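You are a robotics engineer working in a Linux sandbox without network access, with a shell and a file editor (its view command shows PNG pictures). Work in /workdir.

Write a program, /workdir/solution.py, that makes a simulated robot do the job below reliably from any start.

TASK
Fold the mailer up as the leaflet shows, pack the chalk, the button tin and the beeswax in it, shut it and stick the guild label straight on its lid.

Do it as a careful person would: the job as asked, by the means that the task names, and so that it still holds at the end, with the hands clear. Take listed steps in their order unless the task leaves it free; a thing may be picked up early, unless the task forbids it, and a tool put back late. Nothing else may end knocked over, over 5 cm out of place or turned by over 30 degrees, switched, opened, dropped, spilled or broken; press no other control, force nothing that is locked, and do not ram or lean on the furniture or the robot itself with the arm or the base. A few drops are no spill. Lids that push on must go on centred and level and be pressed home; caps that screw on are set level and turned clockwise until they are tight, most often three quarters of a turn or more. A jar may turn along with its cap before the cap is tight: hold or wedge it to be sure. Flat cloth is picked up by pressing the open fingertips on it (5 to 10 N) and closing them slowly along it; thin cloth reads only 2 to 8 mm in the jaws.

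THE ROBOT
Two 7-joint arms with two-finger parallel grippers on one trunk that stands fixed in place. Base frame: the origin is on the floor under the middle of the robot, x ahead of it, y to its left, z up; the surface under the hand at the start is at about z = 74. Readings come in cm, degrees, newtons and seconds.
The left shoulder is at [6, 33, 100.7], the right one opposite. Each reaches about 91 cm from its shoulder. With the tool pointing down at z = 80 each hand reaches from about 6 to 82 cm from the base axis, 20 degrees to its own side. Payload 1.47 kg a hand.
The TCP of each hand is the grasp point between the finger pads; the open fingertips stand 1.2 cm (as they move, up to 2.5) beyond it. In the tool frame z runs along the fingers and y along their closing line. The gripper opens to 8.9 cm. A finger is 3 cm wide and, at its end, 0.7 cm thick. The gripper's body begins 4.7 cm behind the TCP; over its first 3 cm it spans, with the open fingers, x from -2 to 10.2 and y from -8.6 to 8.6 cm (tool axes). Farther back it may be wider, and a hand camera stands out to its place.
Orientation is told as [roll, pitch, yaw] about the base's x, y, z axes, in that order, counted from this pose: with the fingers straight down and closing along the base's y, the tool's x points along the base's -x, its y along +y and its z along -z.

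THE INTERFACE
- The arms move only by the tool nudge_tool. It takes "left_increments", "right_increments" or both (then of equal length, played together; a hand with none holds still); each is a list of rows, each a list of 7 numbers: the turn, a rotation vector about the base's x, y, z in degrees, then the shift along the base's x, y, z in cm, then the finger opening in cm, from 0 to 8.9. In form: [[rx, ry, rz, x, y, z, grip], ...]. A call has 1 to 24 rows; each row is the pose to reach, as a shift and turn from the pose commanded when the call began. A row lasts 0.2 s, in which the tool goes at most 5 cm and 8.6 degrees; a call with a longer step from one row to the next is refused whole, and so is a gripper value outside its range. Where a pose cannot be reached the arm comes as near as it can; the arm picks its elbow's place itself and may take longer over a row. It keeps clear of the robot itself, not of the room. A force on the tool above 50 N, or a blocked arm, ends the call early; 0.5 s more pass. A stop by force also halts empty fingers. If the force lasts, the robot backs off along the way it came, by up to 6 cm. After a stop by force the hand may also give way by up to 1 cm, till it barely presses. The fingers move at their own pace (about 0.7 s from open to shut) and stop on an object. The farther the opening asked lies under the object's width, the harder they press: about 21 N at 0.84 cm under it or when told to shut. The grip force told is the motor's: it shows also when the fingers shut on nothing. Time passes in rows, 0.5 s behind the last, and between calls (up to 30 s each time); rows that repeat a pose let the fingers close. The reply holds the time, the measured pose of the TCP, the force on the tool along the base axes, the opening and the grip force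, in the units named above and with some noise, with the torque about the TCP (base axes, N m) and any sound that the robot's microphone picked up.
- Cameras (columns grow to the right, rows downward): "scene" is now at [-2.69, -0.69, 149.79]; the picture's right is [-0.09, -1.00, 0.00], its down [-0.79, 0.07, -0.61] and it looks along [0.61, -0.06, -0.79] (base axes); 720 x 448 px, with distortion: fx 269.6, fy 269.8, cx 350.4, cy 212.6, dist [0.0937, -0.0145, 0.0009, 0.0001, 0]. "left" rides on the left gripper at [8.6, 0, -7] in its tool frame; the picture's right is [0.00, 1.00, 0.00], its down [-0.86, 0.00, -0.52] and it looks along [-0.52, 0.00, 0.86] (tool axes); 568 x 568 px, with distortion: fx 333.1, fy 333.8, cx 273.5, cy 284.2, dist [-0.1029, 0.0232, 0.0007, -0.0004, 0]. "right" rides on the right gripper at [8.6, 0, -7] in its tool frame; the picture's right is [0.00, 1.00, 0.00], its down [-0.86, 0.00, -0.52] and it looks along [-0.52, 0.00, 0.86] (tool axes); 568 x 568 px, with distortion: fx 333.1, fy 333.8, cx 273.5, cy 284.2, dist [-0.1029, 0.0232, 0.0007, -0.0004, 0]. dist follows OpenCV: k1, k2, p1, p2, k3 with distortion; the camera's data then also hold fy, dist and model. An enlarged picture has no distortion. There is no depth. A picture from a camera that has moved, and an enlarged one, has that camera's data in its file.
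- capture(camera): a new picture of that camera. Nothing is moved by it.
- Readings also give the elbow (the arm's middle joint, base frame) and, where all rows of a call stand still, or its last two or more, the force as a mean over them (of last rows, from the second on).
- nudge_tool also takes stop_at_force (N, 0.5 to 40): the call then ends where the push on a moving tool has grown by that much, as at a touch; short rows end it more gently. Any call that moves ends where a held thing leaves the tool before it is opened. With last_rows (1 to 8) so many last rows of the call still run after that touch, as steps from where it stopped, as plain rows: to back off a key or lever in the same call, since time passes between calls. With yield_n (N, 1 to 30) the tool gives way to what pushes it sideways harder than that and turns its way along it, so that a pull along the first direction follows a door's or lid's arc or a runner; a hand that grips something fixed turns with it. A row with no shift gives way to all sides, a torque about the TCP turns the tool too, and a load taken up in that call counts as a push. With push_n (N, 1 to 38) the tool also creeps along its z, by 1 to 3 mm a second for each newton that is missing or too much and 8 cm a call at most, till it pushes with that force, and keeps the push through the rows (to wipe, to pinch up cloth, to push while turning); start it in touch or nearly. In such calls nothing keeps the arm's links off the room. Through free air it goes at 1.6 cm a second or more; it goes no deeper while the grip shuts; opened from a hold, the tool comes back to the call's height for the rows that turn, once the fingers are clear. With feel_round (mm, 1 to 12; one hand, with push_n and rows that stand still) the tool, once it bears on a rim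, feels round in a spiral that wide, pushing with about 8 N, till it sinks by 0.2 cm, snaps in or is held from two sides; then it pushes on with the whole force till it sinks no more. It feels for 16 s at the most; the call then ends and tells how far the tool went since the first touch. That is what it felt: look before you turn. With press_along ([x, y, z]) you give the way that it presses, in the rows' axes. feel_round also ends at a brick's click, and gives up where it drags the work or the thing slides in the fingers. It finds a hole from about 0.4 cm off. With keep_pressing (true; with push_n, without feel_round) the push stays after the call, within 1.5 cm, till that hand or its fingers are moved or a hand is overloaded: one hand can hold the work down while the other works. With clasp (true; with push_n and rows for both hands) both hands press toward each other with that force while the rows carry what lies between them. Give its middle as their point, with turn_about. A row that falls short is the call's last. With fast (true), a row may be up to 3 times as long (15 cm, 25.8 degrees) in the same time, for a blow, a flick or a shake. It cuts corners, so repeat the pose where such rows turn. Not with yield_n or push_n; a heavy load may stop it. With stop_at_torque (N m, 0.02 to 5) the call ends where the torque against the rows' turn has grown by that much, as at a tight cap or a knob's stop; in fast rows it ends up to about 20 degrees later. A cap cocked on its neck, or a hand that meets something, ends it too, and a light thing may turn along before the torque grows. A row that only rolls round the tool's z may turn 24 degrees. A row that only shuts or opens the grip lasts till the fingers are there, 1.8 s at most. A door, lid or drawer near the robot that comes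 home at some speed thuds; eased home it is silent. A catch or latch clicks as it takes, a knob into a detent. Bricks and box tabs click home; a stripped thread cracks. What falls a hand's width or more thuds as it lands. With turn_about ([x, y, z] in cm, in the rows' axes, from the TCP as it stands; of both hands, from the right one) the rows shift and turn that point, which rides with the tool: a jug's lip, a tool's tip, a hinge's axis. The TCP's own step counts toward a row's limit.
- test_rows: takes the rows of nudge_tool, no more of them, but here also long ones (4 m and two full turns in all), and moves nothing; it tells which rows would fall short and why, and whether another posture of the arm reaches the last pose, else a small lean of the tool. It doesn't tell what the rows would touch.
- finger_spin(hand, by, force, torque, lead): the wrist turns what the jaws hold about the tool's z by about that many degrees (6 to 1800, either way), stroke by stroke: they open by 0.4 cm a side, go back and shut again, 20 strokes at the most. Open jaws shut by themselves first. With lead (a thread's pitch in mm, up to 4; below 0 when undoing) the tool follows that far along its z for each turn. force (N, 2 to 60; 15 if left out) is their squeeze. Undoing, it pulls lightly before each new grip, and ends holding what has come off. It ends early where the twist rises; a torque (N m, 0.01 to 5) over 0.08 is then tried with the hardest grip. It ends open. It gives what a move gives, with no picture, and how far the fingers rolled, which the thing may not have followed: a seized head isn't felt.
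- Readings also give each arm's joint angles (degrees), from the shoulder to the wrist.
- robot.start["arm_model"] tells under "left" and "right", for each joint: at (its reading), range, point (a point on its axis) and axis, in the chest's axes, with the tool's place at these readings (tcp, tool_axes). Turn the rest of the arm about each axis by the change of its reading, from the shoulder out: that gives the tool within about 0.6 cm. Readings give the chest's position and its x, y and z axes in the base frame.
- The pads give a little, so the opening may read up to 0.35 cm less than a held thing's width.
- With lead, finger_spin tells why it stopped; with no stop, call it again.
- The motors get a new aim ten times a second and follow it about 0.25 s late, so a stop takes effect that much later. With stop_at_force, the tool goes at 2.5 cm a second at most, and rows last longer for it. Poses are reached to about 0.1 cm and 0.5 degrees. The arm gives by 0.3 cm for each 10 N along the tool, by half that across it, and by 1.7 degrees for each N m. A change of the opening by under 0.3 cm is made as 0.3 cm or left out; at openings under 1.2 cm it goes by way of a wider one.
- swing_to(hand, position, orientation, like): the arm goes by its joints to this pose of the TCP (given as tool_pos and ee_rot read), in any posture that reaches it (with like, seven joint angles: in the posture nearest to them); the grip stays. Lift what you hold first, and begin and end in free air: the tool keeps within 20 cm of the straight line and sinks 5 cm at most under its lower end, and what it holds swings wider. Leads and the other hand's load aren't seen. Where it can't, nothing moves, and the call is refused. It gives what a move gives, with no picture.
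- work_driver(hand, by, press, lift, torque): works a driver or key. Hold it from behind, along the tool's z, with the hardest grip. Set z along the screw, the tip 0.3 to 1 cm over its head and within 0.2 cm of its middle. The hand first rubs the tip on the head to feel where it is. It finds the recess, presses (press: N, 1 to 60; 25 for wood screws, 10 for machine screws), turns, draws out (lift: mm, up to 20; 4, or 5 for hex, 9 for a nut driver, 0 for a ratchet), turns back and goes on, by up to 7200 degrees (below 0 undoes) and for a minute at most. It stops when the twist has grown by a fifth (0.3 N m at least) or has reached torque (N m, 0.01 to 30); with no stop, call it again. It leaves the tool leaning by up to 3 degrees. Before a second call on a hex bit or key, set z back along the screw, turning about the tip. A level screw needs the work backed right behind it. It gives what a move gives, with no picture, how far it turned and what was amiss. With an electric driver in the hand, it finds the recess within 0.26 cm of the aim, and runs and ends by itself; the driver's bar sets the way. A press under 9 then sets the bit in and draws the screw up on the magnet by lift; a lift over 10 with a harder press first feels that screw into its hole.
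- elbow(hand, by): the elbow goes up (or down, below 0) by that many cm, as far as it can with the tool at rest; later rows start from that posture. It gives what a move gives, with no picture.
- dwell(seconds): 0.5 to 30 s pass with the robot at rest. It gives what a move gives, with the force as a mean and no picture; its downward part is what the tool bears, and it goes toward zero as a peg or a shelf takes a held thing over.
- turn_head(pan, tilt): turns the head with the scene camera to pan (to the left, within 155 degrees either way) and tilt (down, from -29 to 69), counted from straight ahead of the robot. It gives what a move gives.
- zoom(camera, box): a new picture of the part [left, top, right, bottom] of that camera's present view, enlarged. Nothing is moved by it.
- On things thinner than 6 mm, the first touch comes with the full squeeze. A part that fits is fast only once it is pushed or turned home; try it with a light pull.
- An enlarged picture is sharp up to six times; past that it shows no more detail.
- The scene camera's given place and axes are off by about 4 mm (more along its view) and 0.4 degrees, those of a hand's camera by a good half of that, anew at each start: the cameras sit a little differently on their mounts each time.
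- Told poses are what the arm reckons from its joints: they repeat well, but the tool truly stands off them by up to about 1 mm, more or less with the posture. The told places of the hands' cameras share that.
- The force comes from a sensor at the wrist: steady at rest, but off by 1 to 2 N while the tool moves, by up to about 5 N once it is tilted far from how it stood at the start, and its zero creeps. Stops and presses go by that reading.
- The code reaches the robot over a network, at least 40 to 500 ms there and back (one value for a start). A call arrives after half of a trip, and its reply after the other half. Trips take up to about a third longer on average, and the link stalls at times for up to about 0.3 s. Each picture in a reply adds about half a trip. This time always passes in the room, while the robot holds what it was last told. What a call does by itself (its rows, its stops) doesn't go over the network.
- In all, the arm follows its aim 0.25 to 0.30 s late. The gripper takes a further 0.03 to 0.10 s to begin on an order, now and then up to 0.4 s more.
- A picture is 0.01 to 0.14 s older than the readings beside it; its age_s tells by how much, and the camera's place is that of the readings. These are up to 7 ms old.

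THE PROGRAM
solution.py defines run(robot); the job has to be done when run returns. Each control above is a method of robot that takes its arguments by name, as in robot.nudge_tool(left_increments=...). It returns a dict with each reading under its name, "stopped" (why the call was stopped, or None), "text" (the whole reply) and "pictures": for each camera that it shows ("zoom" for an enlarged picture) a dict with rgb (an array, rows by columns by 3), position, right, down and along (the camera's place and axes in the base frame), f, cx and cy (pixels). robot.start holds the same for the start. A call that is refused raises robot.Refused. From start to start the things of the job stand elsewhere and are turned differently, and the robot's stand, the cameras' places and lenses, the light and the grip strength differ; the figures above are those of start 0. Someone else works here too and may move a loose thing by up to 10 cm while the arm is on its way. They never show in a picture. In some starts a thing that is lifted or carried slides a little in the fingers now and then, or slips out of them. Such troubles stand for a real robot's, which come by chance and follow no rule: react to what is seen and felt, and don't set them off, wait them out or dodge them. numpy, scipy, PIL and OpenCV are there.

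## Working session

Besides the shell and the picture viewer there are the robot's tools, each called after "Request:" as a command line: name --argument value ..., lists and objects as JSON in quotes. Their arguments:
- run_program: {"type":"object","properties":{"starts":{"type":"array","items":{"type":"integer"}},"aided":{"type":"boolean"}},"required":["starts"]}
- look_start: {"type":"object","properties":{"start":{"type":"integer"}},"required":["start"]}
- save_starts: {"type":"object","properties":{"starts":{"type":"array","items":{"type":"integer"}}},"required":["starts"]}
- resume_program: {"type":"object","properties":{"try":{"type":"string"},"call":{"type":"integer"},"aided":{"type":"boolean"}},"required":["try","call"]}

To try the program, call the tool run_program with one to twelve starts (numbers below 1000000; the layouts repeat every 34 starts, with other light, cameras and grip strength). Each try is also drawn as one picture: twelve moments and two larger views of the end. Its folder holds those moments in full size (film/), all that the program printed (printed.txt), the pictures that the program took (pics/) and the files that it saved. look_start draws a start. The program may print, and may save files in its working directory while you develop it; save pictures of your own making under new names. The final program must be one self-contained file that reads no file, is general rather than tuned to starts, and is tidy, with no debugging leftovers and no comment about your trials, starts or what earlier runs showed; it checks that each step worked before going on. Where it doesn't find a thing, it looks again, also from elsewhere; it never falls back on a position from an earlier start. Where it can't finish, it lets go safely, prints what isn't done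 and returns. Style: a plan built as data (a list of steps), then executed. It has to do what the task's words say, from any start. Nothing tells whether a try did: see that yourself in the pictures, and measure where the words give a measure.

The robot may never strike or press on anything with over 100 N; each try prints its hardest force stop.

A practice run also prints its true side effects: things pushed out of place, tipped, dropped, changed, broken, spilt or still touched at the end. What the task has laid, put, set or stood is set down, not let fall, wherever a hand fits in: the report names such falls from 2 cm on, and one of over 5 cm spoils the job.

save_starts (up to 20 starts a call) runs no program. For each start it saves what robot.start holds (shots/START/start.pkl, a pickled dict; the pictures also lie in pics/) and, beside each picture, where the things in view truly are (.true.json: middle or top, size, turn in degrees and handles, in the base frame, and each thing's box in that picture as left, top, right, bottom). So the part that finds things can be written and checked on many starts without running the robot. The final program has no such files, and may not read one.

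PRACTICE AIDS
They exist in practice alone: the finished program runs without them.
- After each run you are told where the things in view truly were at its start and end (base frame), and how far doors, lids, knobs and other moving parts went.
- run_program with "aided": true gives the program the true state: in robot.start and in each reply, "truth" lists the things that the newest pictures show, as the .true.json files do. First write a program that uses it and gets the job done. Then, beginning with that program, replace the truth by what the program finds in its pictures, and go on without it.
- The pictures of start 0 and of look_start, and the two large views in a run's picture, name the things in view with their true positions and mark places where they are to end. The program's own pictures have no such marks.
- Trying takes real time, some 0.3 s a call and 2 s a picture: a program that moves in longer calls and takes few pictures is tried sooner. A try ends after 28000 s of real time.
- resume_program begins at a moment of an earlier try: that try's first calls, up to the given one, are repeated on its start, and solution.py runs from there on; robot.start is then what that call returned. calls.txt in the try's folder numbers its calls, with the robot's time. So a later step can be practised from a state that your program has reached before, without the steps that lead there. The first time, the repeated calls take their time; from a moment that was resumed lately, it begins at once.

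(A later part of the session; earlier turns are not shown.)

```bash
cd /workdir; ls; ls dev; wc -l dev/*.py
```

```text
__pycache__
dev
pics
runs
shots
solution.py
start0
dry
e1.py
e10.py
e11.py
e12.py
e13.py
e14.py
e15.py
e16.py
e17.py
e18.py
e19.py
e2.py
e20.py
e21.py
e22.py
e23.py
e3.py
e4.py
e5.py
e6.py
e7.py
e8.py
e9.py
geo.py
layouts.py
lib.py
mk
n
pr
sheet
steps.py
util.py
   20 dev/e1.py
   10 dev/e10.py
   15 dev/e11.py
    7 dev/e12.py
    9 dev/e13.py
    4 dev/e14.py
    4 dev/e15.py
   10 dev/e16.py
    8 dev/e17.py
    9 dev/e18.py
   16 dev/e19.py
   34 dev/e2.py
   16 dev/e20.py
   21 dev/e21.py
   20 dev/e22.py
   18 dev/e23.py
   12 dev/e3.py
   32 dev/e4.py
   17 dev/e5.py
   13 dev/e6.py
   15 dev/e7.py
   14 dev/e8.py
   16 dev/e9.py
   58 dev/geo.py
    7 dev/layouts.py
  288 dev/lib.py
  128 dev/steps.py
   26 dev/util.py
  847 total
```

```bash
cd /workdir; cat dev/lib.py
```

```text
import numpy as np, cv2, json
from scipy.spatial.transform import Rotation as Rot
R0=np.diag([-1.,1.,-1.])
def A(*x): return np.array(x,float)
def unit(v): v=np.array(v,float); return v/np.linalg.norm(v)
def rz(a): return Rot.from_euler('z',a,degrees=True).as_matrix()
def ry(a): return Rot.from_euler('y',a,degrees=True).as_matrix()
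def rx(a): return Rot.from_euler('x',a,degrees=True).as_matrix()
def rv(ax,a): return Rot.from_rotvec(unit(ax)*np.radians(a)).as_matrix()
def rpy(e): return Rot.from_euler('xyz',e,degrees=True).as_matrix()@R0
def to_rpy(R): return Rot.from_matrix(R@R0).as_euler('xyz',degrees=True)
def rvec(R): return Rot.from_matrix(R).as_rotvec(degrees=True)
def down(yaw): return rz(yaw)@R0
def frame(z,x):
    z=unit(z); x=unit(np.array(x,float)-z*np.dot(x,z)); return np.column_stack([x,np.cross(z,x),z])
H=('left','right')
class Rig:
    def __init__(s,robot):
        s.robot=robot; s.r=robot.start; s.cmd={}; s.truth={}; s.n=0
        s.take(robot.start); s.kin={h:Kin(robot.start.get('arm_model',ARM_MODEL)[h],A(*robot.start['chest position'])) for h in H}
        for h in H:
            s.cmd[h]=[s.pos(h),s.rot(h),float(np.clip(s.r[h+'_width'],0,8.9))]
            if s.cmd[h][2]<0.3: s.cmd[h][2]=0.
    def take(s,r):
        if 'left_tool_pos' in r:
            s.r=r
            with open('joints.txt','a') as f: f.write(json.dumps([r['clock'],*[[r.get(h+k) for k in ('_tool_pos','_ee_rot','_joint angles','_elbow','_ft_force','_width')] for h in H]])+'\n')
        if 'truth' in r: s.truth={t['name']:t for t in r['truth']}
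        return r
    def pos(s,h): return A(*s.r[h+'_tool_pos'])
    def rot(s,h): return rpy(s.r[h+'_ee_rot'])
    def force(s,h): return A(*s.r[h+'_ft_force'])
    def sync(s,h): s.cmd[h][0]=s.pos(h); s.cmd[h][1]=s.rot(h)
    def move(s,step=4.0,turn=8.0,**kw):
        ways={h:kw.pop(h) for h in H if h in kw}
        n=max(len(w) for w in ways.values())
        cur={h:list(s.cmd[h]) for h in ways}; rows={h:[] for h in ways}
        for i in range(n):
            tg={}
            k=1
            for h,w in ways.items():
                t=w[min(i,len(w)-1)]; t=list(t)+[None]*(3-len(t))
                t=[cur[h][j] if t[j] is None else t[j] for j in range(3)]; t[0]=np.array(t[0],float); tg[h]=t
                k=max(k,int(np.ceil(np.linalg.norm(t[0]-cur[h][0])/step-1e-6)),int(np.ceil(np.linalg.norm(rvec(t[1]@cur[h][1].T))/turn-1e-6)))
            for h in ways:
                c,t=cur[h],tg[h]; w=rvec(t[1]@c[1].T)
                for j in range(1,k+1):
                    f=j/k
                    rows[h].append([c[0]+(t[0]-c[0])*f,Rot.from_rotvec(w*f,degrees=True).as_matrix()@c[1],c[2]+(t[2]-c[2])*f])
                cur[h]=t
        N=len(next(iter(rows.values())))
        for a in range(0,N,24):
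            args={}
            for h in ways:
                c=s.cmd[h]
                args[h+'_increments']=[[*map(float,rvec(R@c[1].T)),*map(float,p-c[0]),float(np.clip(g,0,8.9))] for p,R,g in rows[h][a:a+24]]
            r=s.take(s.robot.nudge_tool(**args,**kw))
            for h in ways: s.cmd[h]=list(rows[h][a:a+24][-1])
            extra=[l for l in r['text'].split('\n') if not l.startswith(('clock','left_','right_','chest','head pan','left joints allow','right joints allow')) and 'stops so far' not in l]
            extra=[l[:230] for l in extra if l and l!=r['stopped']]
            if extra or r['stopped']: print('   >>',(r['stopped'] or '')[:75],*extra)
            short='out of reach' in r['text'] and not r['stopped'] and any(np.linalg.norm(s.pos(h)-s.cmd[h][0])>1 or np.linalg.norm(rvec(s.rot(h)@s.cmd[h][1].T))>6 for h in ways)
            if r['stopped'] and 'held thing left' in r['stopped'] and not getattr(s,'carry',False) and 'push_n' not in kw:
                k=a+int(r['stopped'].split('row ')[1].split()[0])
                for h in ways: s.sync(h)
                return s.move(step=step,turn=turn,**{h:rows[h][min(k,N-1):] for h in ways},**kw)
            if r['stopped'] or short or 'push_n' in kw or 'yield_n' in kw:
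                for h in ways: s.sync(h)
                if r['stopped'] and 'passed its limit' in r['stopped']: raise SystemExit('force stop')
                if short: raise RuntimeError('short '+str([s.r[h+'_joint angles'] for h in H]))
                if r['stopped']: return r
            else:
                for h in ways:
                    if np.linalg.norm(s.force(h))<3 and (np.linalg.norm(s.pos(h)-s.cmd[h][0])>.18 or np.linalg.norm(rvec(s.rot(h)@s.cmd[h][1].T))>.8): s.sync(h)
        return r
    def go(s,h,p=None,R=None,g=None,**kw): return s.move(**{h:[(p,R,g)]},**kw)
    def by(s,h,d,**kw): return s.go(h,s.cmd[h][0]+A(*d),**kw)
    def grip(s,h,g):
        s.cmd[h][2]=g; return s.go(h,g=g)
    def swing(s,h,p,R,like=None):
        kw={} if like is None else {'like':list(map(float,like))}
        r=s.take(s.robot.swing_to(hand=h,position=list(map(float,p)),orientation=list(map(float,to_rpy(R))),**kw)); s.cmd[h][:2]=[np.array(p,float),R]
        if r['stopped']: print('swing',r['stopped']); s.sync(h)
        return r
    def fly(s,h,p,R):
        q,c=s.kin[h].best(p,R,s.r[h+'_joint angles'])
        return s.swing(h,p,R,q)
    def tidy(s,h,tol=30):
        q,e=s.kin[h].upright(*s.cmd[h][:2]); now=A(*s.r[h+'_joint angles'])
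        if e<5e-3 and np.abs(q-now)[:3].max()>tol: print('   tidy',h,now.round(),q.round()); s.swing(h,*s.cmd[h][:2],q)
    def dwell(s,t=0.5): return s.take(s.robot.dwell(seconds=t))
    def cap(s,cam,name=None):
        r=s.take(s.robot.capture(camera=cam)); p=r['pictures'][cam]
        if name: s.save(p,name)
        return p
    def save(s,p,name):
        cv2.imwrite(name+'.png',p['rgb'][:,:,::-1]); json.dump({k:(v.tolist() if hasattr(v,'tolist') else v) for k,v in p.items() if k!='rgb'},open(name+'.json','w'))
    def zoom(s,cam,box,name=None):
        r=s.take(s.robot.zoom(camera=cam,box=[int(b) for b in box])); p=r['pictures']['zoom']
        if name: s.save(p,name)
        return p
    def show(s,tag='',hands=H):
        print(tag,f"t={s.r['clock']}",*[f"{h[0]}: p={s.r[h+'_tool_pos']} e={np.linalg.norm(s.pos(h)-s.cmd[h][0]):.2f} F={s.r[h+'_ft_force']} w={s.r[h+'_width']}".replace(', ',' ') for h in hands])
    def angles(s):
        return ' '.join(f"{''.join(w[0] for w in k.split()[1:]) if len(k.split())>2 else k.split()[1]}={t['now']:.0f}" for k,t in sorted(s.truth.items()) if 'now' in t)
def project(p,X):
    X=np.atleast_2d(X)-np.array(p['position']); x=X@p['right']/(X@p['along']); y=X@p['down']/(X@p['along'])
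    if 'dist' in p:
        k1,k2,p1,p2,k3=p['dist']; r=x*x+y*y; k=1+k1*r+k2*r*r+k3*r**3
        x,y=x*k+2*p1*x*y+p2*(r+2*x*x),y*k+p1*(r+2*y*y)+2*p2*x*y
    return np.column_stack([x*p['f']+p['cx'],y*p.get('fy',p['f'])+p['cy']])
TIP=2.45
class Box:
    def __init__(s,c,yaw): s.c=A(c[0],c[1],74.0); s.yaw=yaw; s.R=rz(yaw)
    def __call__(s,u,v,z=0): return s.c+s.R@A(u,v,z)
    def d(s,u,v,z=0): return s.R@A(u,v,z)
def tcp(tip,R): return np.array(tip,float)-R[:,2]*TIP
def look(g,name,c,half=24):
    sc=g.sc=getattr(g,'sc',None) or g.robot.start.get('pictures',{}).get('scene') or g.cap('scene'); u=project(sc,c)[0]; k=sc['f']*half/np.linalg.norm(A(*c)-sc['position'])
    g.zoom('scene',[u[0]-k,u[1]-k*.62,u[0]+k,u[1]+k*.62],name)
def lean(D,toward,a):
    "tool D tilted by a so that its tip points along the level direction toward"
    return rv(np.cross([0,0,-1],toward),a)@D
def at(point,R,off): return np.array(point,float)-R@A(*off)
ARM_MODEL={'left': {'at': [38.8, -18.09, -14.91, 120.32, -4.68, 77.22, -154.3], 'range': [[-175.0, 175.0], [-116.0, 118.0], [-175.0, 175.0], [-3.0, 181.0], [-175.0, 175.0], [-95.0, 178.0], [-175.0, 175.0]], 'point': [[6.0, 33.0, 0.0], [6.0, 33.0, 0.0], [-1.09, 38.7, 27.85], [3.52, 36.73, 29.43], [35.44, 22.11, 29.4], [35.44, 22.11, 29.4], [42.3, 18.82, 19.7]], 'axis': [[0.0, 0.0, -1.0], [0.6266, 0.7793, 0.0], [0.242, -0.1945, -0.9506], [0.4148, 0.9064, -0.0799], [-0.8793, 0.4219, 0.2209], [0.4325, 0.9016, -0.0004], [-0.0001, 0.0005, 1.0]], 'slides': [False, False, False, False, False, False, False], 'tcp': [42.3, 18.82, 4.72], 'tool_axes': [[-1.0, -0.0013, -0.0001], [-0.0013, 1.0, -0.0005], [0.0001, -0.0005, -1.0]]}, 'right': {'at': [55.12, -9.73, -25.32, 114.59, -4.39, 74.38, -148.85], 'range': [[-175.0, 175.0], [-116.0, 118.0], [-175.0, 175.0],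 [-3.0, 181.0], [-175.0, 175.0], [-95.0, 178.0], [-175.0, 175.0]], 'point': [[6.0, -33.0, 0.0], [6.0, -33.0, 0.0], [3.17, -37.06, 28.88], [7.68, -34.51, 29.68], [37.95, -16.8, 27.83], [37.95, -16.8, 27.83], [44.43, -12.87, 18.12]], 'axis': [[0.0, 0.0, 1.0], [-0.8204, 0.5718, 0.0], [-0.0967, -0.1387, 0.9856], [-0.5005, 0.8627, 0.0723], [0.8225, 0.4999, -0.2711], [-0.5197, 0.8543, -0.0014], [-0.0009, -0.0022, -1.0]], 'slides': [False, False, False, False, False, False, False], 'tcp': [44.42, -12.9, 3.14], 'tool_axes': [[-1.0, -0.0029, 0.001], [-0.0029, 1.0, -0.0022], [-0.0009, -0.0022, -1.0]]}}
class Kin:
    def __init__(s,m,chest):
        s.q0=np.radians(m['at']); s.lim=np.radians(m['range']); s.pt=np.array(m['point'])+chest; s.ax=np.array([unit(a) for a in m['axis']])
        s.tcp=A(*m['tcp'])+chest; s.R=Rot.from_matrix(np.array(m['tool_axes']).T).as_matrix()
        s.side=np.sign(s.pt[0,1])
    def fk(s,q):
        Rs=Rot.from_rotvec(s.ax*(q-s.q0)[:,None]).as_matrix(); R=np.eye(3); t=np.zeros(3); P=[];X=[]
        for i in range(7):
            P.append(R@s.pt[i]+t); X.append(R@s.ax[i]); t=t+R@(s.pt[i]-Rs[i]@s.pt[i]); R=R@Rs[i]
        return R@s.tcp+t,R@s.R,np.array(P),np.array(X)
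    def ik(s,p,R,q,it=60):
        q=np.array(q,float)
        for _ in range(it):
            t,T,P,X=s.fk(q); e=np.r_[(p-t)/30,Rot.from_matrix(R@T.T).as_rotvec()]
            if np.linalg.norm(e)<1e-3: break
            J=np.vstack([np.cross(X,t-P).T/30,X.T]); d=J.T@np.linalg.solve(J@J.T+1e-3*np.eye(6),e)
            q=q+d*min(1,.4/np.abs(d).max()); q[6]=(q[6]+np.pi)%(2*np.pi)-np.pi
            q[:6]=np.clip(q[:6],s.lim[:6,0],s.lim[:6,1])
        return q,np.linalg.norm(e)
    def track(s,p,R,q):
        q=np.array(q,float); nom=np.radians([25,-10,0,110,0,80,0]); w=A(1,1,1,0,.6,0,0)
        for k in range(14):
            t,T,P,X=s.fk(q); e=np.r_[(p-t)/30,Rot.from_matrix(R@T.T).as_rotvec()]
            J=np.vstack([np.cross(X,t-P).T/30,X.T]); Ji=J.T@np.linalg.inv(J@J.T+(2e-3+.3*e@e)*np.eye(6)); d=Ji@e
            q=np.clip(q+d*min(1,.15/np.abs(d).max()),s.lim[:,0],s.lim[:,1])
            if k>4 and np.linalg.norm(e)<1e-3: break
        return q,np.linalg.norm(e)
    def upright(s,p,R):
        q=np.radians([25,0,0,110,0,70,-90.]); free=[0,1,3,4,5,6]
        for k in range(80):
            t,T,P,X=s.fk(q); e=np.r_[(p-t)/30,Rot.from_matrix(R@T.T).as_rotvec()]
            if np.linalg.norm(e)<1e-3: break
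            J=np.vstack([np.cross(X,t-P).T/30,X.T])[:,free]; d=J.T@np.linalg.solve(J@J.T+(1e-3+.05*e@e)*np.eye(6),e)
            q[free]+=d*min(1,.3/np.abs(d).max()); q[6]=(q[6]+np.pi)%(2*np.pi)-np.pi; q[:6]=np.clip(q[:6],s.lim[:6,0],s.lim[:6,1])
        return np.degrees(q),np.linalg.norm(e)
    def best(s,p,R,now=None):
        out=[]
        for seed in ([30,-20,0,110,0,80,0],[0,20,30,110,0,80,0],[-20,30,60,110,-30,80,0],[40,30,0,110,40,80,0],[40,30,0,110,-40,80,0]):
            q,e=s.ik(np.array(p,float),R,np.radians(seed))
            P=s.fk(q)[2]; m=np.degrees(np.minimum(q-s.lim[:,0],s.lim[:,1]-q)).min()
            out.append((1000*e+max(0,20-m)-P[3,2]*.5+.1*abs(np.degrees(q[4])),np.degrees(q),e))
        c,q,e=min(out,key=lambda x:x[0]); return q,e
def true_box(g):
    T=g.truth; m=T['mailer']; c=A(*m['centre'][:2]); yaw=m['yaw']
    loc={'mailer left outer wall':(-9.3,0),'mailer right outer wall':(9.3,0),'mailer front wall':(0,-5.15),'mailer back wall':(0,5.15)}
    an=[]
    for n,y0 in (('mailer left outer wall',90),('mailer right outer wall',-90),('mailer front wall',180),('mailer back wall',0)):
        if n in T: a=T[n]['axis']; an.append((np.degrees(np.arctan2(a[1],a[0]))-y0-yaw+180)%360-180)
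    if an: yaw+=np.clip(np.mean(an),-.5,.5)
    return Box(c,yaw)
def tip_len(g): return 2.45+np.sqrt(5.5**2-(g/2-.9)**2)-5.426
class Arm:
    """poses as (a,v,z,la,lv,spin,grip): a = outward on the hand's own side, body leaning (la,lv), spin 0 camera to robot, 90 inward"""
    def __init__(s,g,h): s.g=g; s.h=h; s.sg=-1 if h=='left' else 1
    def pose(s,q):
        B=s.g.B; a,v,z,la,lv,spin,gr=q; R=B.R@rx(-lv)@ry(s.sg*la)@down(90-s.sg*spin)
        return B(s.sg*a,v,z)-R[:,2]*tip_len(gr),R,gr
    def now(s,real=False):
        B=s.g.B; p,R,gr=s.g.cmd[s.h]
        if real: p,R=s.g.pos(s.h),s.g.rot(s.h)
        u,v,z=B.R.T@(p+R[:,2]*tip_len(gr)-B.c); x,y,w=Rot.from_matrix(B.R.T@R@R0).as_euler('XYZ',degrees=True)
        return A(s.sg*u,v,z,s.sg*y,-x,(s.sg*(90-w)+60)%360-60,gr)
    def fill(s,q,cur): return A(*[c if x is None else x for x,c in zip(list(q)+[None]*(7-len(q)),cur)])
    def go(s,*pts,**kw): return together(s.g,{s:pts},**kw)
    def tidy(s): s.g.tidy(s.h)
    def unpress(s,up=2.5): s.g.by(s.h,(0,0,up))
    def F(s): f=s.g.B.R.T@s.g.force(s.h); return A(s.sg*f[0],f[1],f[2]).round(1)
    def press(s,n=20): return s.g.move(**{s.h:[(None,)]*6},push_n=n,keep_pressing=True,press_along=[0,0,-1])
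    def rep(s,tag=''):
        m=s.g.truth.get('mailer',{}); print(tag,s.now(True)[:3].round(2).tolist(),'F',s.F(),s.g.angles(),m.get('centre'),m.get('yaw'),m.get('tilt'))
def together(g,ways,step=4.,turn=8.,**kw):
    cur={a:a.now() for a in ways}; out={a.h:[] for a in ways}
    for i in range(max(map(len,ways.values()))):
        tg={a:a.fill(w[min(i,len(w)-1)],cur[a]) for a,w in ways.items()}
        k=max(1,*[int(np.ceil(max(np.linalg.norm(tg[a][:3]-cur[a][:3])/step,np.linalg.norm(tg[a][3:6]-cur[a][3:6])/turn)-1e-3)) for a in ways])
        for a in ways: out[a.h]+=[a.pose(cur[a]+(tg[a]-cur[a])*j/k) for j in range(1,k+1)]
        cur=tg
    return g.move(**out,step=4.9,turn=8.5,**kw)
def setup(robot):
    g=Rig(robot); g.sc=g.cap('scene'); g.B=true_box(g) if 'mailer' in g.truth else None; return g,Arm(g,'left'),Arm(g,'right')
def cs(a): a=np.radians(a); return np.cos(a),np.sin(a)
KNOWN={}
def angles(s):
    KNOWN.update({k:t['now'] for k,t in s.truth.items() if 'now' in t})
    return ' '.join(f"{''.join(w[0] for w in k.split()[1:]) if len(k.split())>2 else k.split()[1]}={t['now']:.0f}" for k,t in sorted(s.truth.items()) if abs(t.get('now',0))>=.5)
Rig.angles=angles

def hint(g,**ang):
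    if dry(g): g.robot.ang.update(ang)
def dry(g): return type(g.robot).__name__=='Fake'

def variant(n):
    import os,re
    m=re.search(r'start(\d+)',os.getcwd()); return (int(m.group(1))//34)%n if m else 0

def need(g,**ang):
    have={(''.join(w[0] for w in k.split()[1:]) if len(k.split())>2 else k.split()[1]):t['now'] for k,t in g.truth.items() if 'now' in t}
    for k,v in ang.items():
        if have.get(k,999)<v: look(g,'fail',g.B(0,0,5),24); raise SystemExit(f'need {k}>={v}')

def chain(g,n):
    s={'l':'left','r':'right'}[n]; T=g.truth
    try: o,w,i=[T[f'mailer {s} {k}']['now'] for k in ('outer wall','wall top','inner wall')]
    except KeyError: return 'unseen'
    a=9.32+6.12*cs(o)[0]+.67*cs(o+w)[0]+6.27*cs(o+w+i)[0]; z=.14+6.12*cs(o)[1]+.67*cs(o+w)[1]+6.27*cs(o+w+i)[1]
    return f'chain {o} {w} {i} tab a={a:.2f} z={z:.2f}'
FINGER=np.array([[x,y,z] for a,b,z in ((1.6,.65,0),(.8,1.27,-.85)) for x in (-a,0,a) for y in (-b,b)])
def touch(P,n,la,lv,spin):
    "closed finger touching, at P, a face whose normal is n (own-side axes)"
    C=FINGER@(rx(-lv)@ry(la)@down(90-spin)).T; d=C@unit(n); w=np.exp((d.min()-d)/.15); c=w@C/w.sum(); c-=unit(n)*(c@unit(n)-d.min())
    return (*(A(*P)-c),la,lv,spin,0)
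def postures(k,p,R,near=None):
    out=[]
    for j1,j2,j3 in ((0,0,0),(30,10,20),(-20,10,40),(30,10,-30),(50,20,10)):
        for j5,j6 in ((0,60),(0,-50),(110,60),(-110,60),(100,-50),(-100,-50)):
            q,e=k.ik(np.array(p,float),R,np.radians([j1,j2,j3,135,j5,j6,0]))
            if e>3e-3: continue
            m=np.degrees(np.minimum(q-k.lim[:,0],k.lim[:,1]-q)); P=k.fk(q)[2]; q=np.degrees(q)
            out.append((np.maximum(0,35-m).sum()-P[3,2]*2+(0 if near is None else .15*np.abs(q-near).sum()),q))
    return sorted(out,key=lambda x:x[0])
def fly(g,h,p,R,near=None):
    c,q=postures(g.kin[h],p,R,near)[0]; print('   fly',h,np.round(g.r[h+'_joint angles']),q.round()); return g.swing(h,p,R,q)
def aim(eye,target,right):
    al=unit(A(*target)-eye); C=frame(al,right); T=np.column_stack([[0,1,0],[-.857,0,-.515],[-.515,0,.857]]); R=C@T.T
    return A(*eye)-R@A(8.6,0,-7),R
def peek(g,h,c,name,half=9):
    p=g.r['pictures'].get(h) if False else g.cap(h); u=project(p,c)[0]; k=p['f']*half/np.linalg.norm(A(*c)-p['position'])
    g.zoom(h,np.clip([u[0]-k,u[1]-k*.7,u[0]+k,u[1]+k*.7],0,567),name)
def postures(k,p,R,near=None):
    out=[]
    for j1,j2,j3 in ((0,0,0),(30,10,20),(-20,10,40),(30,10,-30),(50,20,10),(10,30,-70),(-10,30,70)):
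        for j5,j6 in ((0,60),(0,-50),(100,60),(-100,60)):
            q,e=k.ik(np.array(p,float),R,np.radians([j1,j2,j3,125,j5,j6,0]))
            if e>3e-3: continue
            m=np.degrees(np.minimum(q-k.lim[:,0],k.lim[:,1]-q)); P=k.fk(q)[2]; q=np.degrees(q)
            out.append((np.maximum(0,35-m).sum()+1.5*max(0,40-abs(q[5]))-P[3,2]*1.5+.15*abs(q[4])+.1*abs(q[2])+(0 if near is None else .15*np.abs(q-near).sum()),q))
    return sorted(out,key=lambda x:x[0])
def strays(k,a,b):
    P=np.array([k.fk(np.radians(a+(b-a)*t))[0] for t in np.linspace(0,1,13)]); d=P[-1]-P[0]
    t=np.clip((P-P[0])@d/max(d@d,1e-6),0,1)
    return min(P[0,2],P[-1,2])-P[:,2].min(),np.linalg.norm(P-P[0]-t[:,None]*d,axis=1).max()
def route(k,a,b):
    floor=min(k.fk(np.radians(q))[0][2] for q in (a,b))-1; way=[]
    for t in np.linspace(0,1,9):
        q=a+(b-a)*t
        for _ in range(20):
            p,_,P,X=k.fk(np.radians(q))
            if p[2]>=floor: break
            rise=np.cross(X,p-P)[:,2]*A(0,1,0,1,0,0,0); q=q+3*unit(rise)
        way.append(q)
    return way
def fly(g,h,p,R,near=None,q=None):
    k=g.kin[h]; now=A(*g.r[h+'_joint angles'])
    if q is None: q=postures(k,p,R,near)[0][1]
    way=route(k,now,q); i=0; print('   fly',h,now.round(),q.round())
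    while i<8:
        for j in range(8,i,-1):
            dip,off=strays(k,way[i],way[j])
            if j>i+1 and (dip>4 or off>17): continue
            try: g.swing(h,*((p,R) if j==8 else k.fk(np.radians(way[j]))[:2]),way[j]); print('    hop',j,round(dip,1),round(off,1)); break
            except g.robot.Refused as e: print('    refused',j,round(dip,1),round(off,1))
        else: raise RuntimeError('no way')
        i=j
```

```bash
cd /workdir; cat dev/steps.py
```

```text
def rebox(g):
    g.cap('scene'); g.B=true_box(g); print('box',g.B.c[:2],round(g.B.yaw,1),g.angles())
def pad_v(a,v,z,T,G,s):
    "inner pad edge of the finger on side s (along v) at (v,z); body leans T to that side"
    c,n=cs(T); return (a,v-s*G/2*c,z+G/2*n,0,s*T,90,G)
def pad_a(a,v,z,T,G,spin=0):
    c,n=cs(T); return (a-G/2*c,v,z+G/2*n,T,0,spin,G)
def on_front(th,G=0,r=3.2,base=0,dz=0):
    "finger tips on the front wall (folded th) with the base raised by base about the back hinge"
    c,s=cs(th); v,z=-10.3-r*c,r*s; C,S=cs(base)
    return (4+(r-3.2)*.6,5.15+v*C+z*S,.14-v*S+z*C+dz,36,th-90+base,90,G)
def pinch_front(g,Hd,th=80):
    Hd.go(on_front(th,4.5,9.5),on_front(th,4.5),step=3); Hd.go(on_front(th)); Hd.rep('pinched front'); print(g.r[Hd.h+'_width'])
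def release_front(g,Hd,th=80):
    Hd.go(on_front(th)); Hd.go(on_front(th,4.5)); Hd.go(on_front(th,4.5,10))
def set_back(g,W,Hd,top=50):
    W.press(10)
    Hd.go(*[on_front(80,base=b) for b in range(5,top+1,5)]); Hd.rep('base up'); g.dwell(1.5)
    Hd.go(*[on_front(80,base=b) for b in range(top-5,24,-5)]); Hd.rep('base back')
    W.unpress(1.5); W.go((19,8.2,12)); Hd.go(*[on_front(80,base=b) for b in range(20,-1,-5)]); hint(g,bw=25); Hd.rep('base down')
def fold_front(g,W,top=143):
    a=4
    def face(v,z,t): c,s=cs(t); return (a,v-.65*c,z-.65*s,0,-t,90,0)
    def arc(th,r,t): c,s=cs(th); return face(-5.15-r*c-.14*s,.14+r*s-.14*c,t)
    def cam(th,d,t,pre=0):
        c,s=cs(th); C,S=cs(t); r=6.1-pre; return face(-5.15-r*c-.14*s+d*S-.62*C,.14+r*s-.14*c-d*C-.62*S,t)
    W.go((a,-14.5,4,0,-28,90,0),cam(0,3.2,28,-1.2))
    W.go(cam(0,3.2,28,0),cam(0,3.1,28,.3),cam(4,2.9,28,.3),cam(10,2.7,28,.3),cam(20,2.4,28,.3),cam(30,2.1,28,.2),step=.6); hint(g,fw=30); W.rep('front 30')
    W.go(cam(40,1.8,27),cam(50,1.8,26),cam(60,1.8,25),*[arc(t,4.5,25) for t in (70,80,90,100,110)],arc(120,4.5,30),arc(130,4.5,35),arc(top,4.5,35),step=1); hint(g,fw=top); W.rep('front over')
    g.dwell(3); hint(g,fw=83); W.go(arc(120,4.7,30),arc(100,4.7,25),arc(80,4.7,25),(a,-9,5),(a,-10,14,0,0)); W.rep('front done')
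def fold_back(g,W,top=155):
    a=2
    def edge(th,d=2.8): c,s=cs(th); return pad_v(a,5.15+21.55*c,21.55*s-d,0,8.9,1)
    def arc(th,r,t): c,s=cs(th); C,S=cs(t); return (a,5.15+r*c+.14*s+.65*C,.14+r*s-.14*c-.65*S,0,t,90,0)
    W.go(pad_v(a,26.6,8,0,8.9,1),pad_v(a,26.6,3.6,0,8.9,1)); W.rep('behind')
    W.go(*[edge(t) for t in range(18,110,10)],step=3); hint(g,bw=100); W.rep('back 100')
    hint(g,bw=52); W.go(*[edge(t) for t in (95,80,65,52)],pad_v(5,21.8,15,0,8.9,1),pad_v(5,21.8,19.5,0,8.9,1),(5,22.3,18.5,0,-3,90,0),(5,22.3,18.5),(5,22.5,12.5,0,0)); W.rep('behind again')
    W.go(*[(a,5.15+21.55*cs(t)[0]+1.27,21.55*cs(t)[1]-2.8) for t in (48,55,65,75,85)],arc(95,18.7,0),arc(105,18.7,5),arc(115,18.5,10),arc(120,16,15),arc(122,4.8,20),step=3); hint(g,bw=122); W.rep('back 122'); need(g,bw=110)
    W.go(arc(132,4.6,20),arc(142,4.6,20),arc(top,4.6,20),step=1); hint(g,bw=145); W.rep('back over')
    g.dwell(3); hint(g,bw=125); W.go(arc(140,4.7,20),arc(125,4.8,20),arc(121,16,15),arc(115,18.5,10),arc(100,18.7,0),arc(80,18.7,0),(a,11,25)); hint(g,bw=82); W.rep('back done')
def on_lid(th,G=0,r=18.6,dz=0):
    c,s=cs(th); return (4.5+(r-18.6)*.6,5.15+r*c,.14+r*s+dz,40,90-th,90,G)
def pinch_lid(g,Hd,th=80):
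    Hd.go(on_lid(th,7,24),on_lid(th,7),step=3); Hd.go(on_lid(th)); Hd.go(on_lid(77,dz=-.1)); hint(g,bw=77); Hd.rep('lid held'); print(g.r[Hd.h+'_width'])
def release_lid(g,Hd,th=84):
    Hd.go(on_lid(th)); Hd.go(on_lid(th,5)); Hd.go(on_lid(th,5,25)); hint(g,bw=82)
def ear(g,W,s,top=150,wall=80):
    "s=-1 front ear, +1 back ear"
    z=2.1 if s<0 else 1.85; r=3.3; hv=5.15+z*cs(wall)[0]
    def at(e):
        c,n=cs(e); side=np.clip((90-e)/15,-1,1); lv=0 if s<0 else -np.interp(e,[30,100],[0,14+(wall-77)*1.1])
        return (9+r*c+.14*n+1.1,s*(hv-r*n+.14*c+.65*side),z,np.interp(e,[45,110],[48,46]) if s>0 else 42,lv,90,0)
    q=at(0); name=W.h[0]+('fe' if s<0 else 'be')
    W.go((17,s*2,7,*q[3:]),(18,s*9,6),(q[0],s*9,z))
    hint(g,**{name:top}); W.go(*[at(e) for e in range(0,top+1,15)]); W.rep('ear over')
    g.dwell(3); hint(g,**{name:84}); W.go(*[at(e) for e in (135,115,95,75)],(15,s*2.5,3),(17,s*2,7)); W.rep('ear done'); need(g,**{name:60})
def on_side(G=0,tilt=0,dz=0):
    "jaws astride a locked side wall, the box tilted about that wall's foot"
    c,s=cs(tilt); return (9.46-.47*c+3.3*s,-.5,.47*s+3.3*c+dz,tilt,-20,0,G)
def outer_up(g,W):
    n=W.h[0]
    def edge(th,d=2.4):
        t=np.interp(th,[15,60],[45,0]); o=np.interp(t,[0,8],[1.27,1.6]); c,s=cs(th); C,S=cs(t); f=np.interp(th,[55,88],[0,1])
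        return (9.3+13*c-d*S+o*C,-1.6*(1-t/45)*(1-f)+2.3*f,max(.14+13*s-d*C-o*S,1.4)+.65*f,t,-24*f,t*2,0)
    W.go(*[edge(t) for t in (20,25,30,37,45,52,60,70,80,88)],step=2); hint(g,**{n+'ow':90,n+'wt':15,n+'iw':10}); W.rep('outer up'); need(g,**{n+'ow':60})
V=2.3
def jaw(ai,ao,z,T=24): return ((ai+ao)/2,V,z+1.6*cs(T)[1],0,-T,0,ao-ai)
def roll_side(g,W):
    n=W.h[0]
    def roll(p,G,r=4.3): c,s=cs(p); ai=9.95-.65*cs(max(0,90-p))[0]-r*s+.14*c; return jaw(ai,ai+G,6.3+.65*max(c,0)+r*c+.14*s)
    W.go(roll(10,0),roll(30,0),roll(30,2.8),roll(30,5.6),roll(30,5.6),step=1.5)
    W.go(roll(45,5.6),roll(60,5.6),roll(75,5.6),jaw(4.6,10.2,6.6),jaw(4.5,10.1,5.6),step=1); hint(g,**{n+'wt':60,n+'iw':45}); W.rep('inner level')
    W.go(jaw(4.6,9.8,4.6),jaw(4.9,9.6,3.4),jaw(5.3,9.5,2.2),jaw(5.8,9.5,1.2),jaw(6.3,9.5,.8),step=.6); W.rep('down'); print(chain(g,n),g.r[W.h+'_width'],g.r[W.h+'_grasp_force'])
    W.go(jaw(7.2,9.5,.8),jaw(7.9,9.5,.9),*[jaw(8.62,9.37,.9)]*3,step=.5); hint(g,**{n+'wt':90,n+'iw':90}); W.rep('snug'); print(chain(g,n),g.r[W.h+'_width'],g.r[W.h+'_grasp_force'])
def seat(g,W):
    n=W.h[0]
    for z in (1.0,.6,.3,0,-.3):
        W.go(jaw(8.62,9.37,z,33),step=.25); W.rep(f'z {z}'); print(chain(g,n))
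        if W.F()[2]>25: break
    W.go(jaw(8.62,9.37,1.7,33),*[jaw(7.2,10.7,1.7,33)]*2); W.rep('open'); print(chain(g,n))
def ear2(g,W,s,top=150,wall=90,lean=(70,-5,100),z=4.3):
    hv=5.15+z*cs(wall)[0]
    def at(e,back=0): c,n=cs(e); return touch((9+3.3*c+(.14+back)*n,s*(hv-3.3*n+(.14+back)*c),z),(n,s*c,0),*lean)
    q=at(0,2); name=W.h[0]+('fe' if s<0 else 'be')
    W.go((17,s*2,7,*lean,0),(17,q[1],q[2]+.5),q)
    hint(g,**{name:top}); W.go(*[at(e) for e in range(0,top+1,15)]); W.rep('ear over')
    g.dwell(3); hint(g,**{name:84}); W.go(*[at(e) for e in (135,115,95,75)],(15,s*2.5,4)); W.rep('ear done'); need(g,**{name:60})
def on_rim(G=0,dz=0,out=0): return (8.99,-1.6-.57*out,4.6+.82*out+dz,0,-35,0,G)
def hold_rim(g,Hd):
    Hd.go(on_rim(3,6),on_rim(3)); Hd.go(on_rim()); Hd.go(on_rim(dz=-.3)); Hd.rep('rim held'); print(g.r[Hd.h+'_width'])
def free_rim(g,Hd):
    Hd.go(on_rim(),on_rim(3),on_rim(3)); Hd.go(on_rim(3,0,7))
def on_tuck(th,G=0,out=0,la=55):
    c,s=cs(th); C,S=cs(la); r=2.4+out*C
    return (4.5+out*S,5.15-r*s,16.2+r*c,la,-th,270,G)
def tuck(g,W,top=110):
    W.go(on_tuck(0,5,8)); W.tidy(); W.go(on_tuck(0,5)); W.go(on_tuck(0,.35),on_tuck(0,.35)); W.rep('forked')
    for th in (30,60,85,top):
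        n=int(-W.now()[4]+.5); hint(g,tuck=th); W.go(*[on_tuck(t,.35) for t in np.linspace(n,th,6)[1:]]); W.rep(f'tuck {th}'); print(np.round(g.r[W.h+'_joint angles']))
    g.dwell(2); hint(g,tuck=58); W.go(*[on_tuck(t,.35) for t in np.linspace(top,58,8)[1:]],on_tuck(58,3),on_tuck(58,3),on_tuck(58,3,7)); W.rep('tuck done')
def wing(g,W,G=1.5,z=11.4,la=65):
    n=W.h[0]+'lw'
    def at(e,r,back=0): c,s=cs(e); q=touch((8.2+r*c+(.14+back)*s,5.15-r*s+(.14+back)*c,z),(s,c,0),la,0,90); return (q[0],q[1],z,*q[3:])
    def jaws(a,vf,vr): return (a+1.6*cs(la)[0],(vf+vr)/2,z,la,0,90,vr-vf)
    W.go((17,5,z+3,la,0,90,0),(17,8,z+2),at(0,4.5,1.5))
    hint(g,**{n:60}); W.go(at(0,4.5),at(15,4.5),at(30,4.4),at(45,4.2),at(60,4),step=1.2); W.rep('wing 60')
    W.go(jaws(10.3,2.3,5.8),jaws(10.3,2.3,5.8),jaws(8.3,2,5.8),step=1); W.rep('wing 90')
    hint(g,**{n:135}); W.go(jaws(6.5,2.3,5.6),jaws(5,2.4,5.4),step=1); W.rep('wing 135')
    hint(g,**{n:160}); W.go(jaws(5,3.1,5.3),jaws(5,5.3-G,5.3),jaws(5,5.3-G,5.3)); W.rep('wing over'); g.dwell(2); W.rep('')
    hint(g,**{n:88}); W.go(jaws(5,2.4,5.7),jaws(5,2.4,5.7),jaws(8,2,5.8),jaws(14,2,5.8),step=1.5); W.rep('wing done')
def vee(ph,th,d1,d2,a=3):
    c,s=cs(ph); e=A(-c,s); nl=A(s,c); C=A(5.15,6.24)+9.96*e; c,s=cs(th); t=e*c-nl*s; nt=nl*c+e*s
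    P1=C-d1*e+.14*nl; P2=C+d2*t+.14*nt; m=(P1+P2)/2; d=P1-P2
    return (a,m[0],m[1],0,-np.degrees(np.arctan2(d[1],d[0])),90,np.linalg.norm(d))
def on_top(ph,d1=3,G=5,a=3,dz=0):
    c,s=cs(ph); r=9.96-d1
    return (a,5.15-r*c+.14*s-G/2,6.24+r*s+.14*c+dz,0,0,90,G)
def shut(g,W):
    W.go((3,3.6,23,0,0,90,4.6)); W.tidy(); W.go((3,3.9,19.5,0,0,90,4)); hint(g,tuck=90); W.go((3,3.5,16.3,0,0,90,4.4),step=1); W.rep('tuck 90')
    hint(g,tuck=112); W.go(vee(90,112,1.7,4.3),step=1); W.rep('tuck 112')
    def v(ph): return vee(ph,*[np.interp(ph,[27,60,90],y) for y in ([120,116,112],[3.3,3.2,1.7],[3,3.8,4.3])])
    for ph in ((82,75,67),(60,52,45),(38,32,26)):
        hint(g,lid=90-ph[-1]); W.go(*map(v,ph),step=1); W.rep(f'lid {ph[-1]}')
    look(g,'in',g.B(0,0,4),16)
    W.go(on_top(25,3.3),step=1); W.rep('top'); W.go(on_top(15),on_top(8),step=.7); W.rep('8'); W.go(on_top(3),on_top(0),step=.4); W.rep('0')
    W.go(on_top(0,dz=-.3),step=.2); W.rep('pressed'); g.dwell(2); W.go(on_top(0,dz=2),on_top(0,dz=9),step=1); W.rep('let go')
def edge(F,v,z,pitch,G,side=1,u=0):
    R=F.R@frame(A(0,cs(pitch)[0],-cs(pitch)[1]),(side,0,0)); return F(u,v,z)-R[:,2]*tip_len(G),R,G
```

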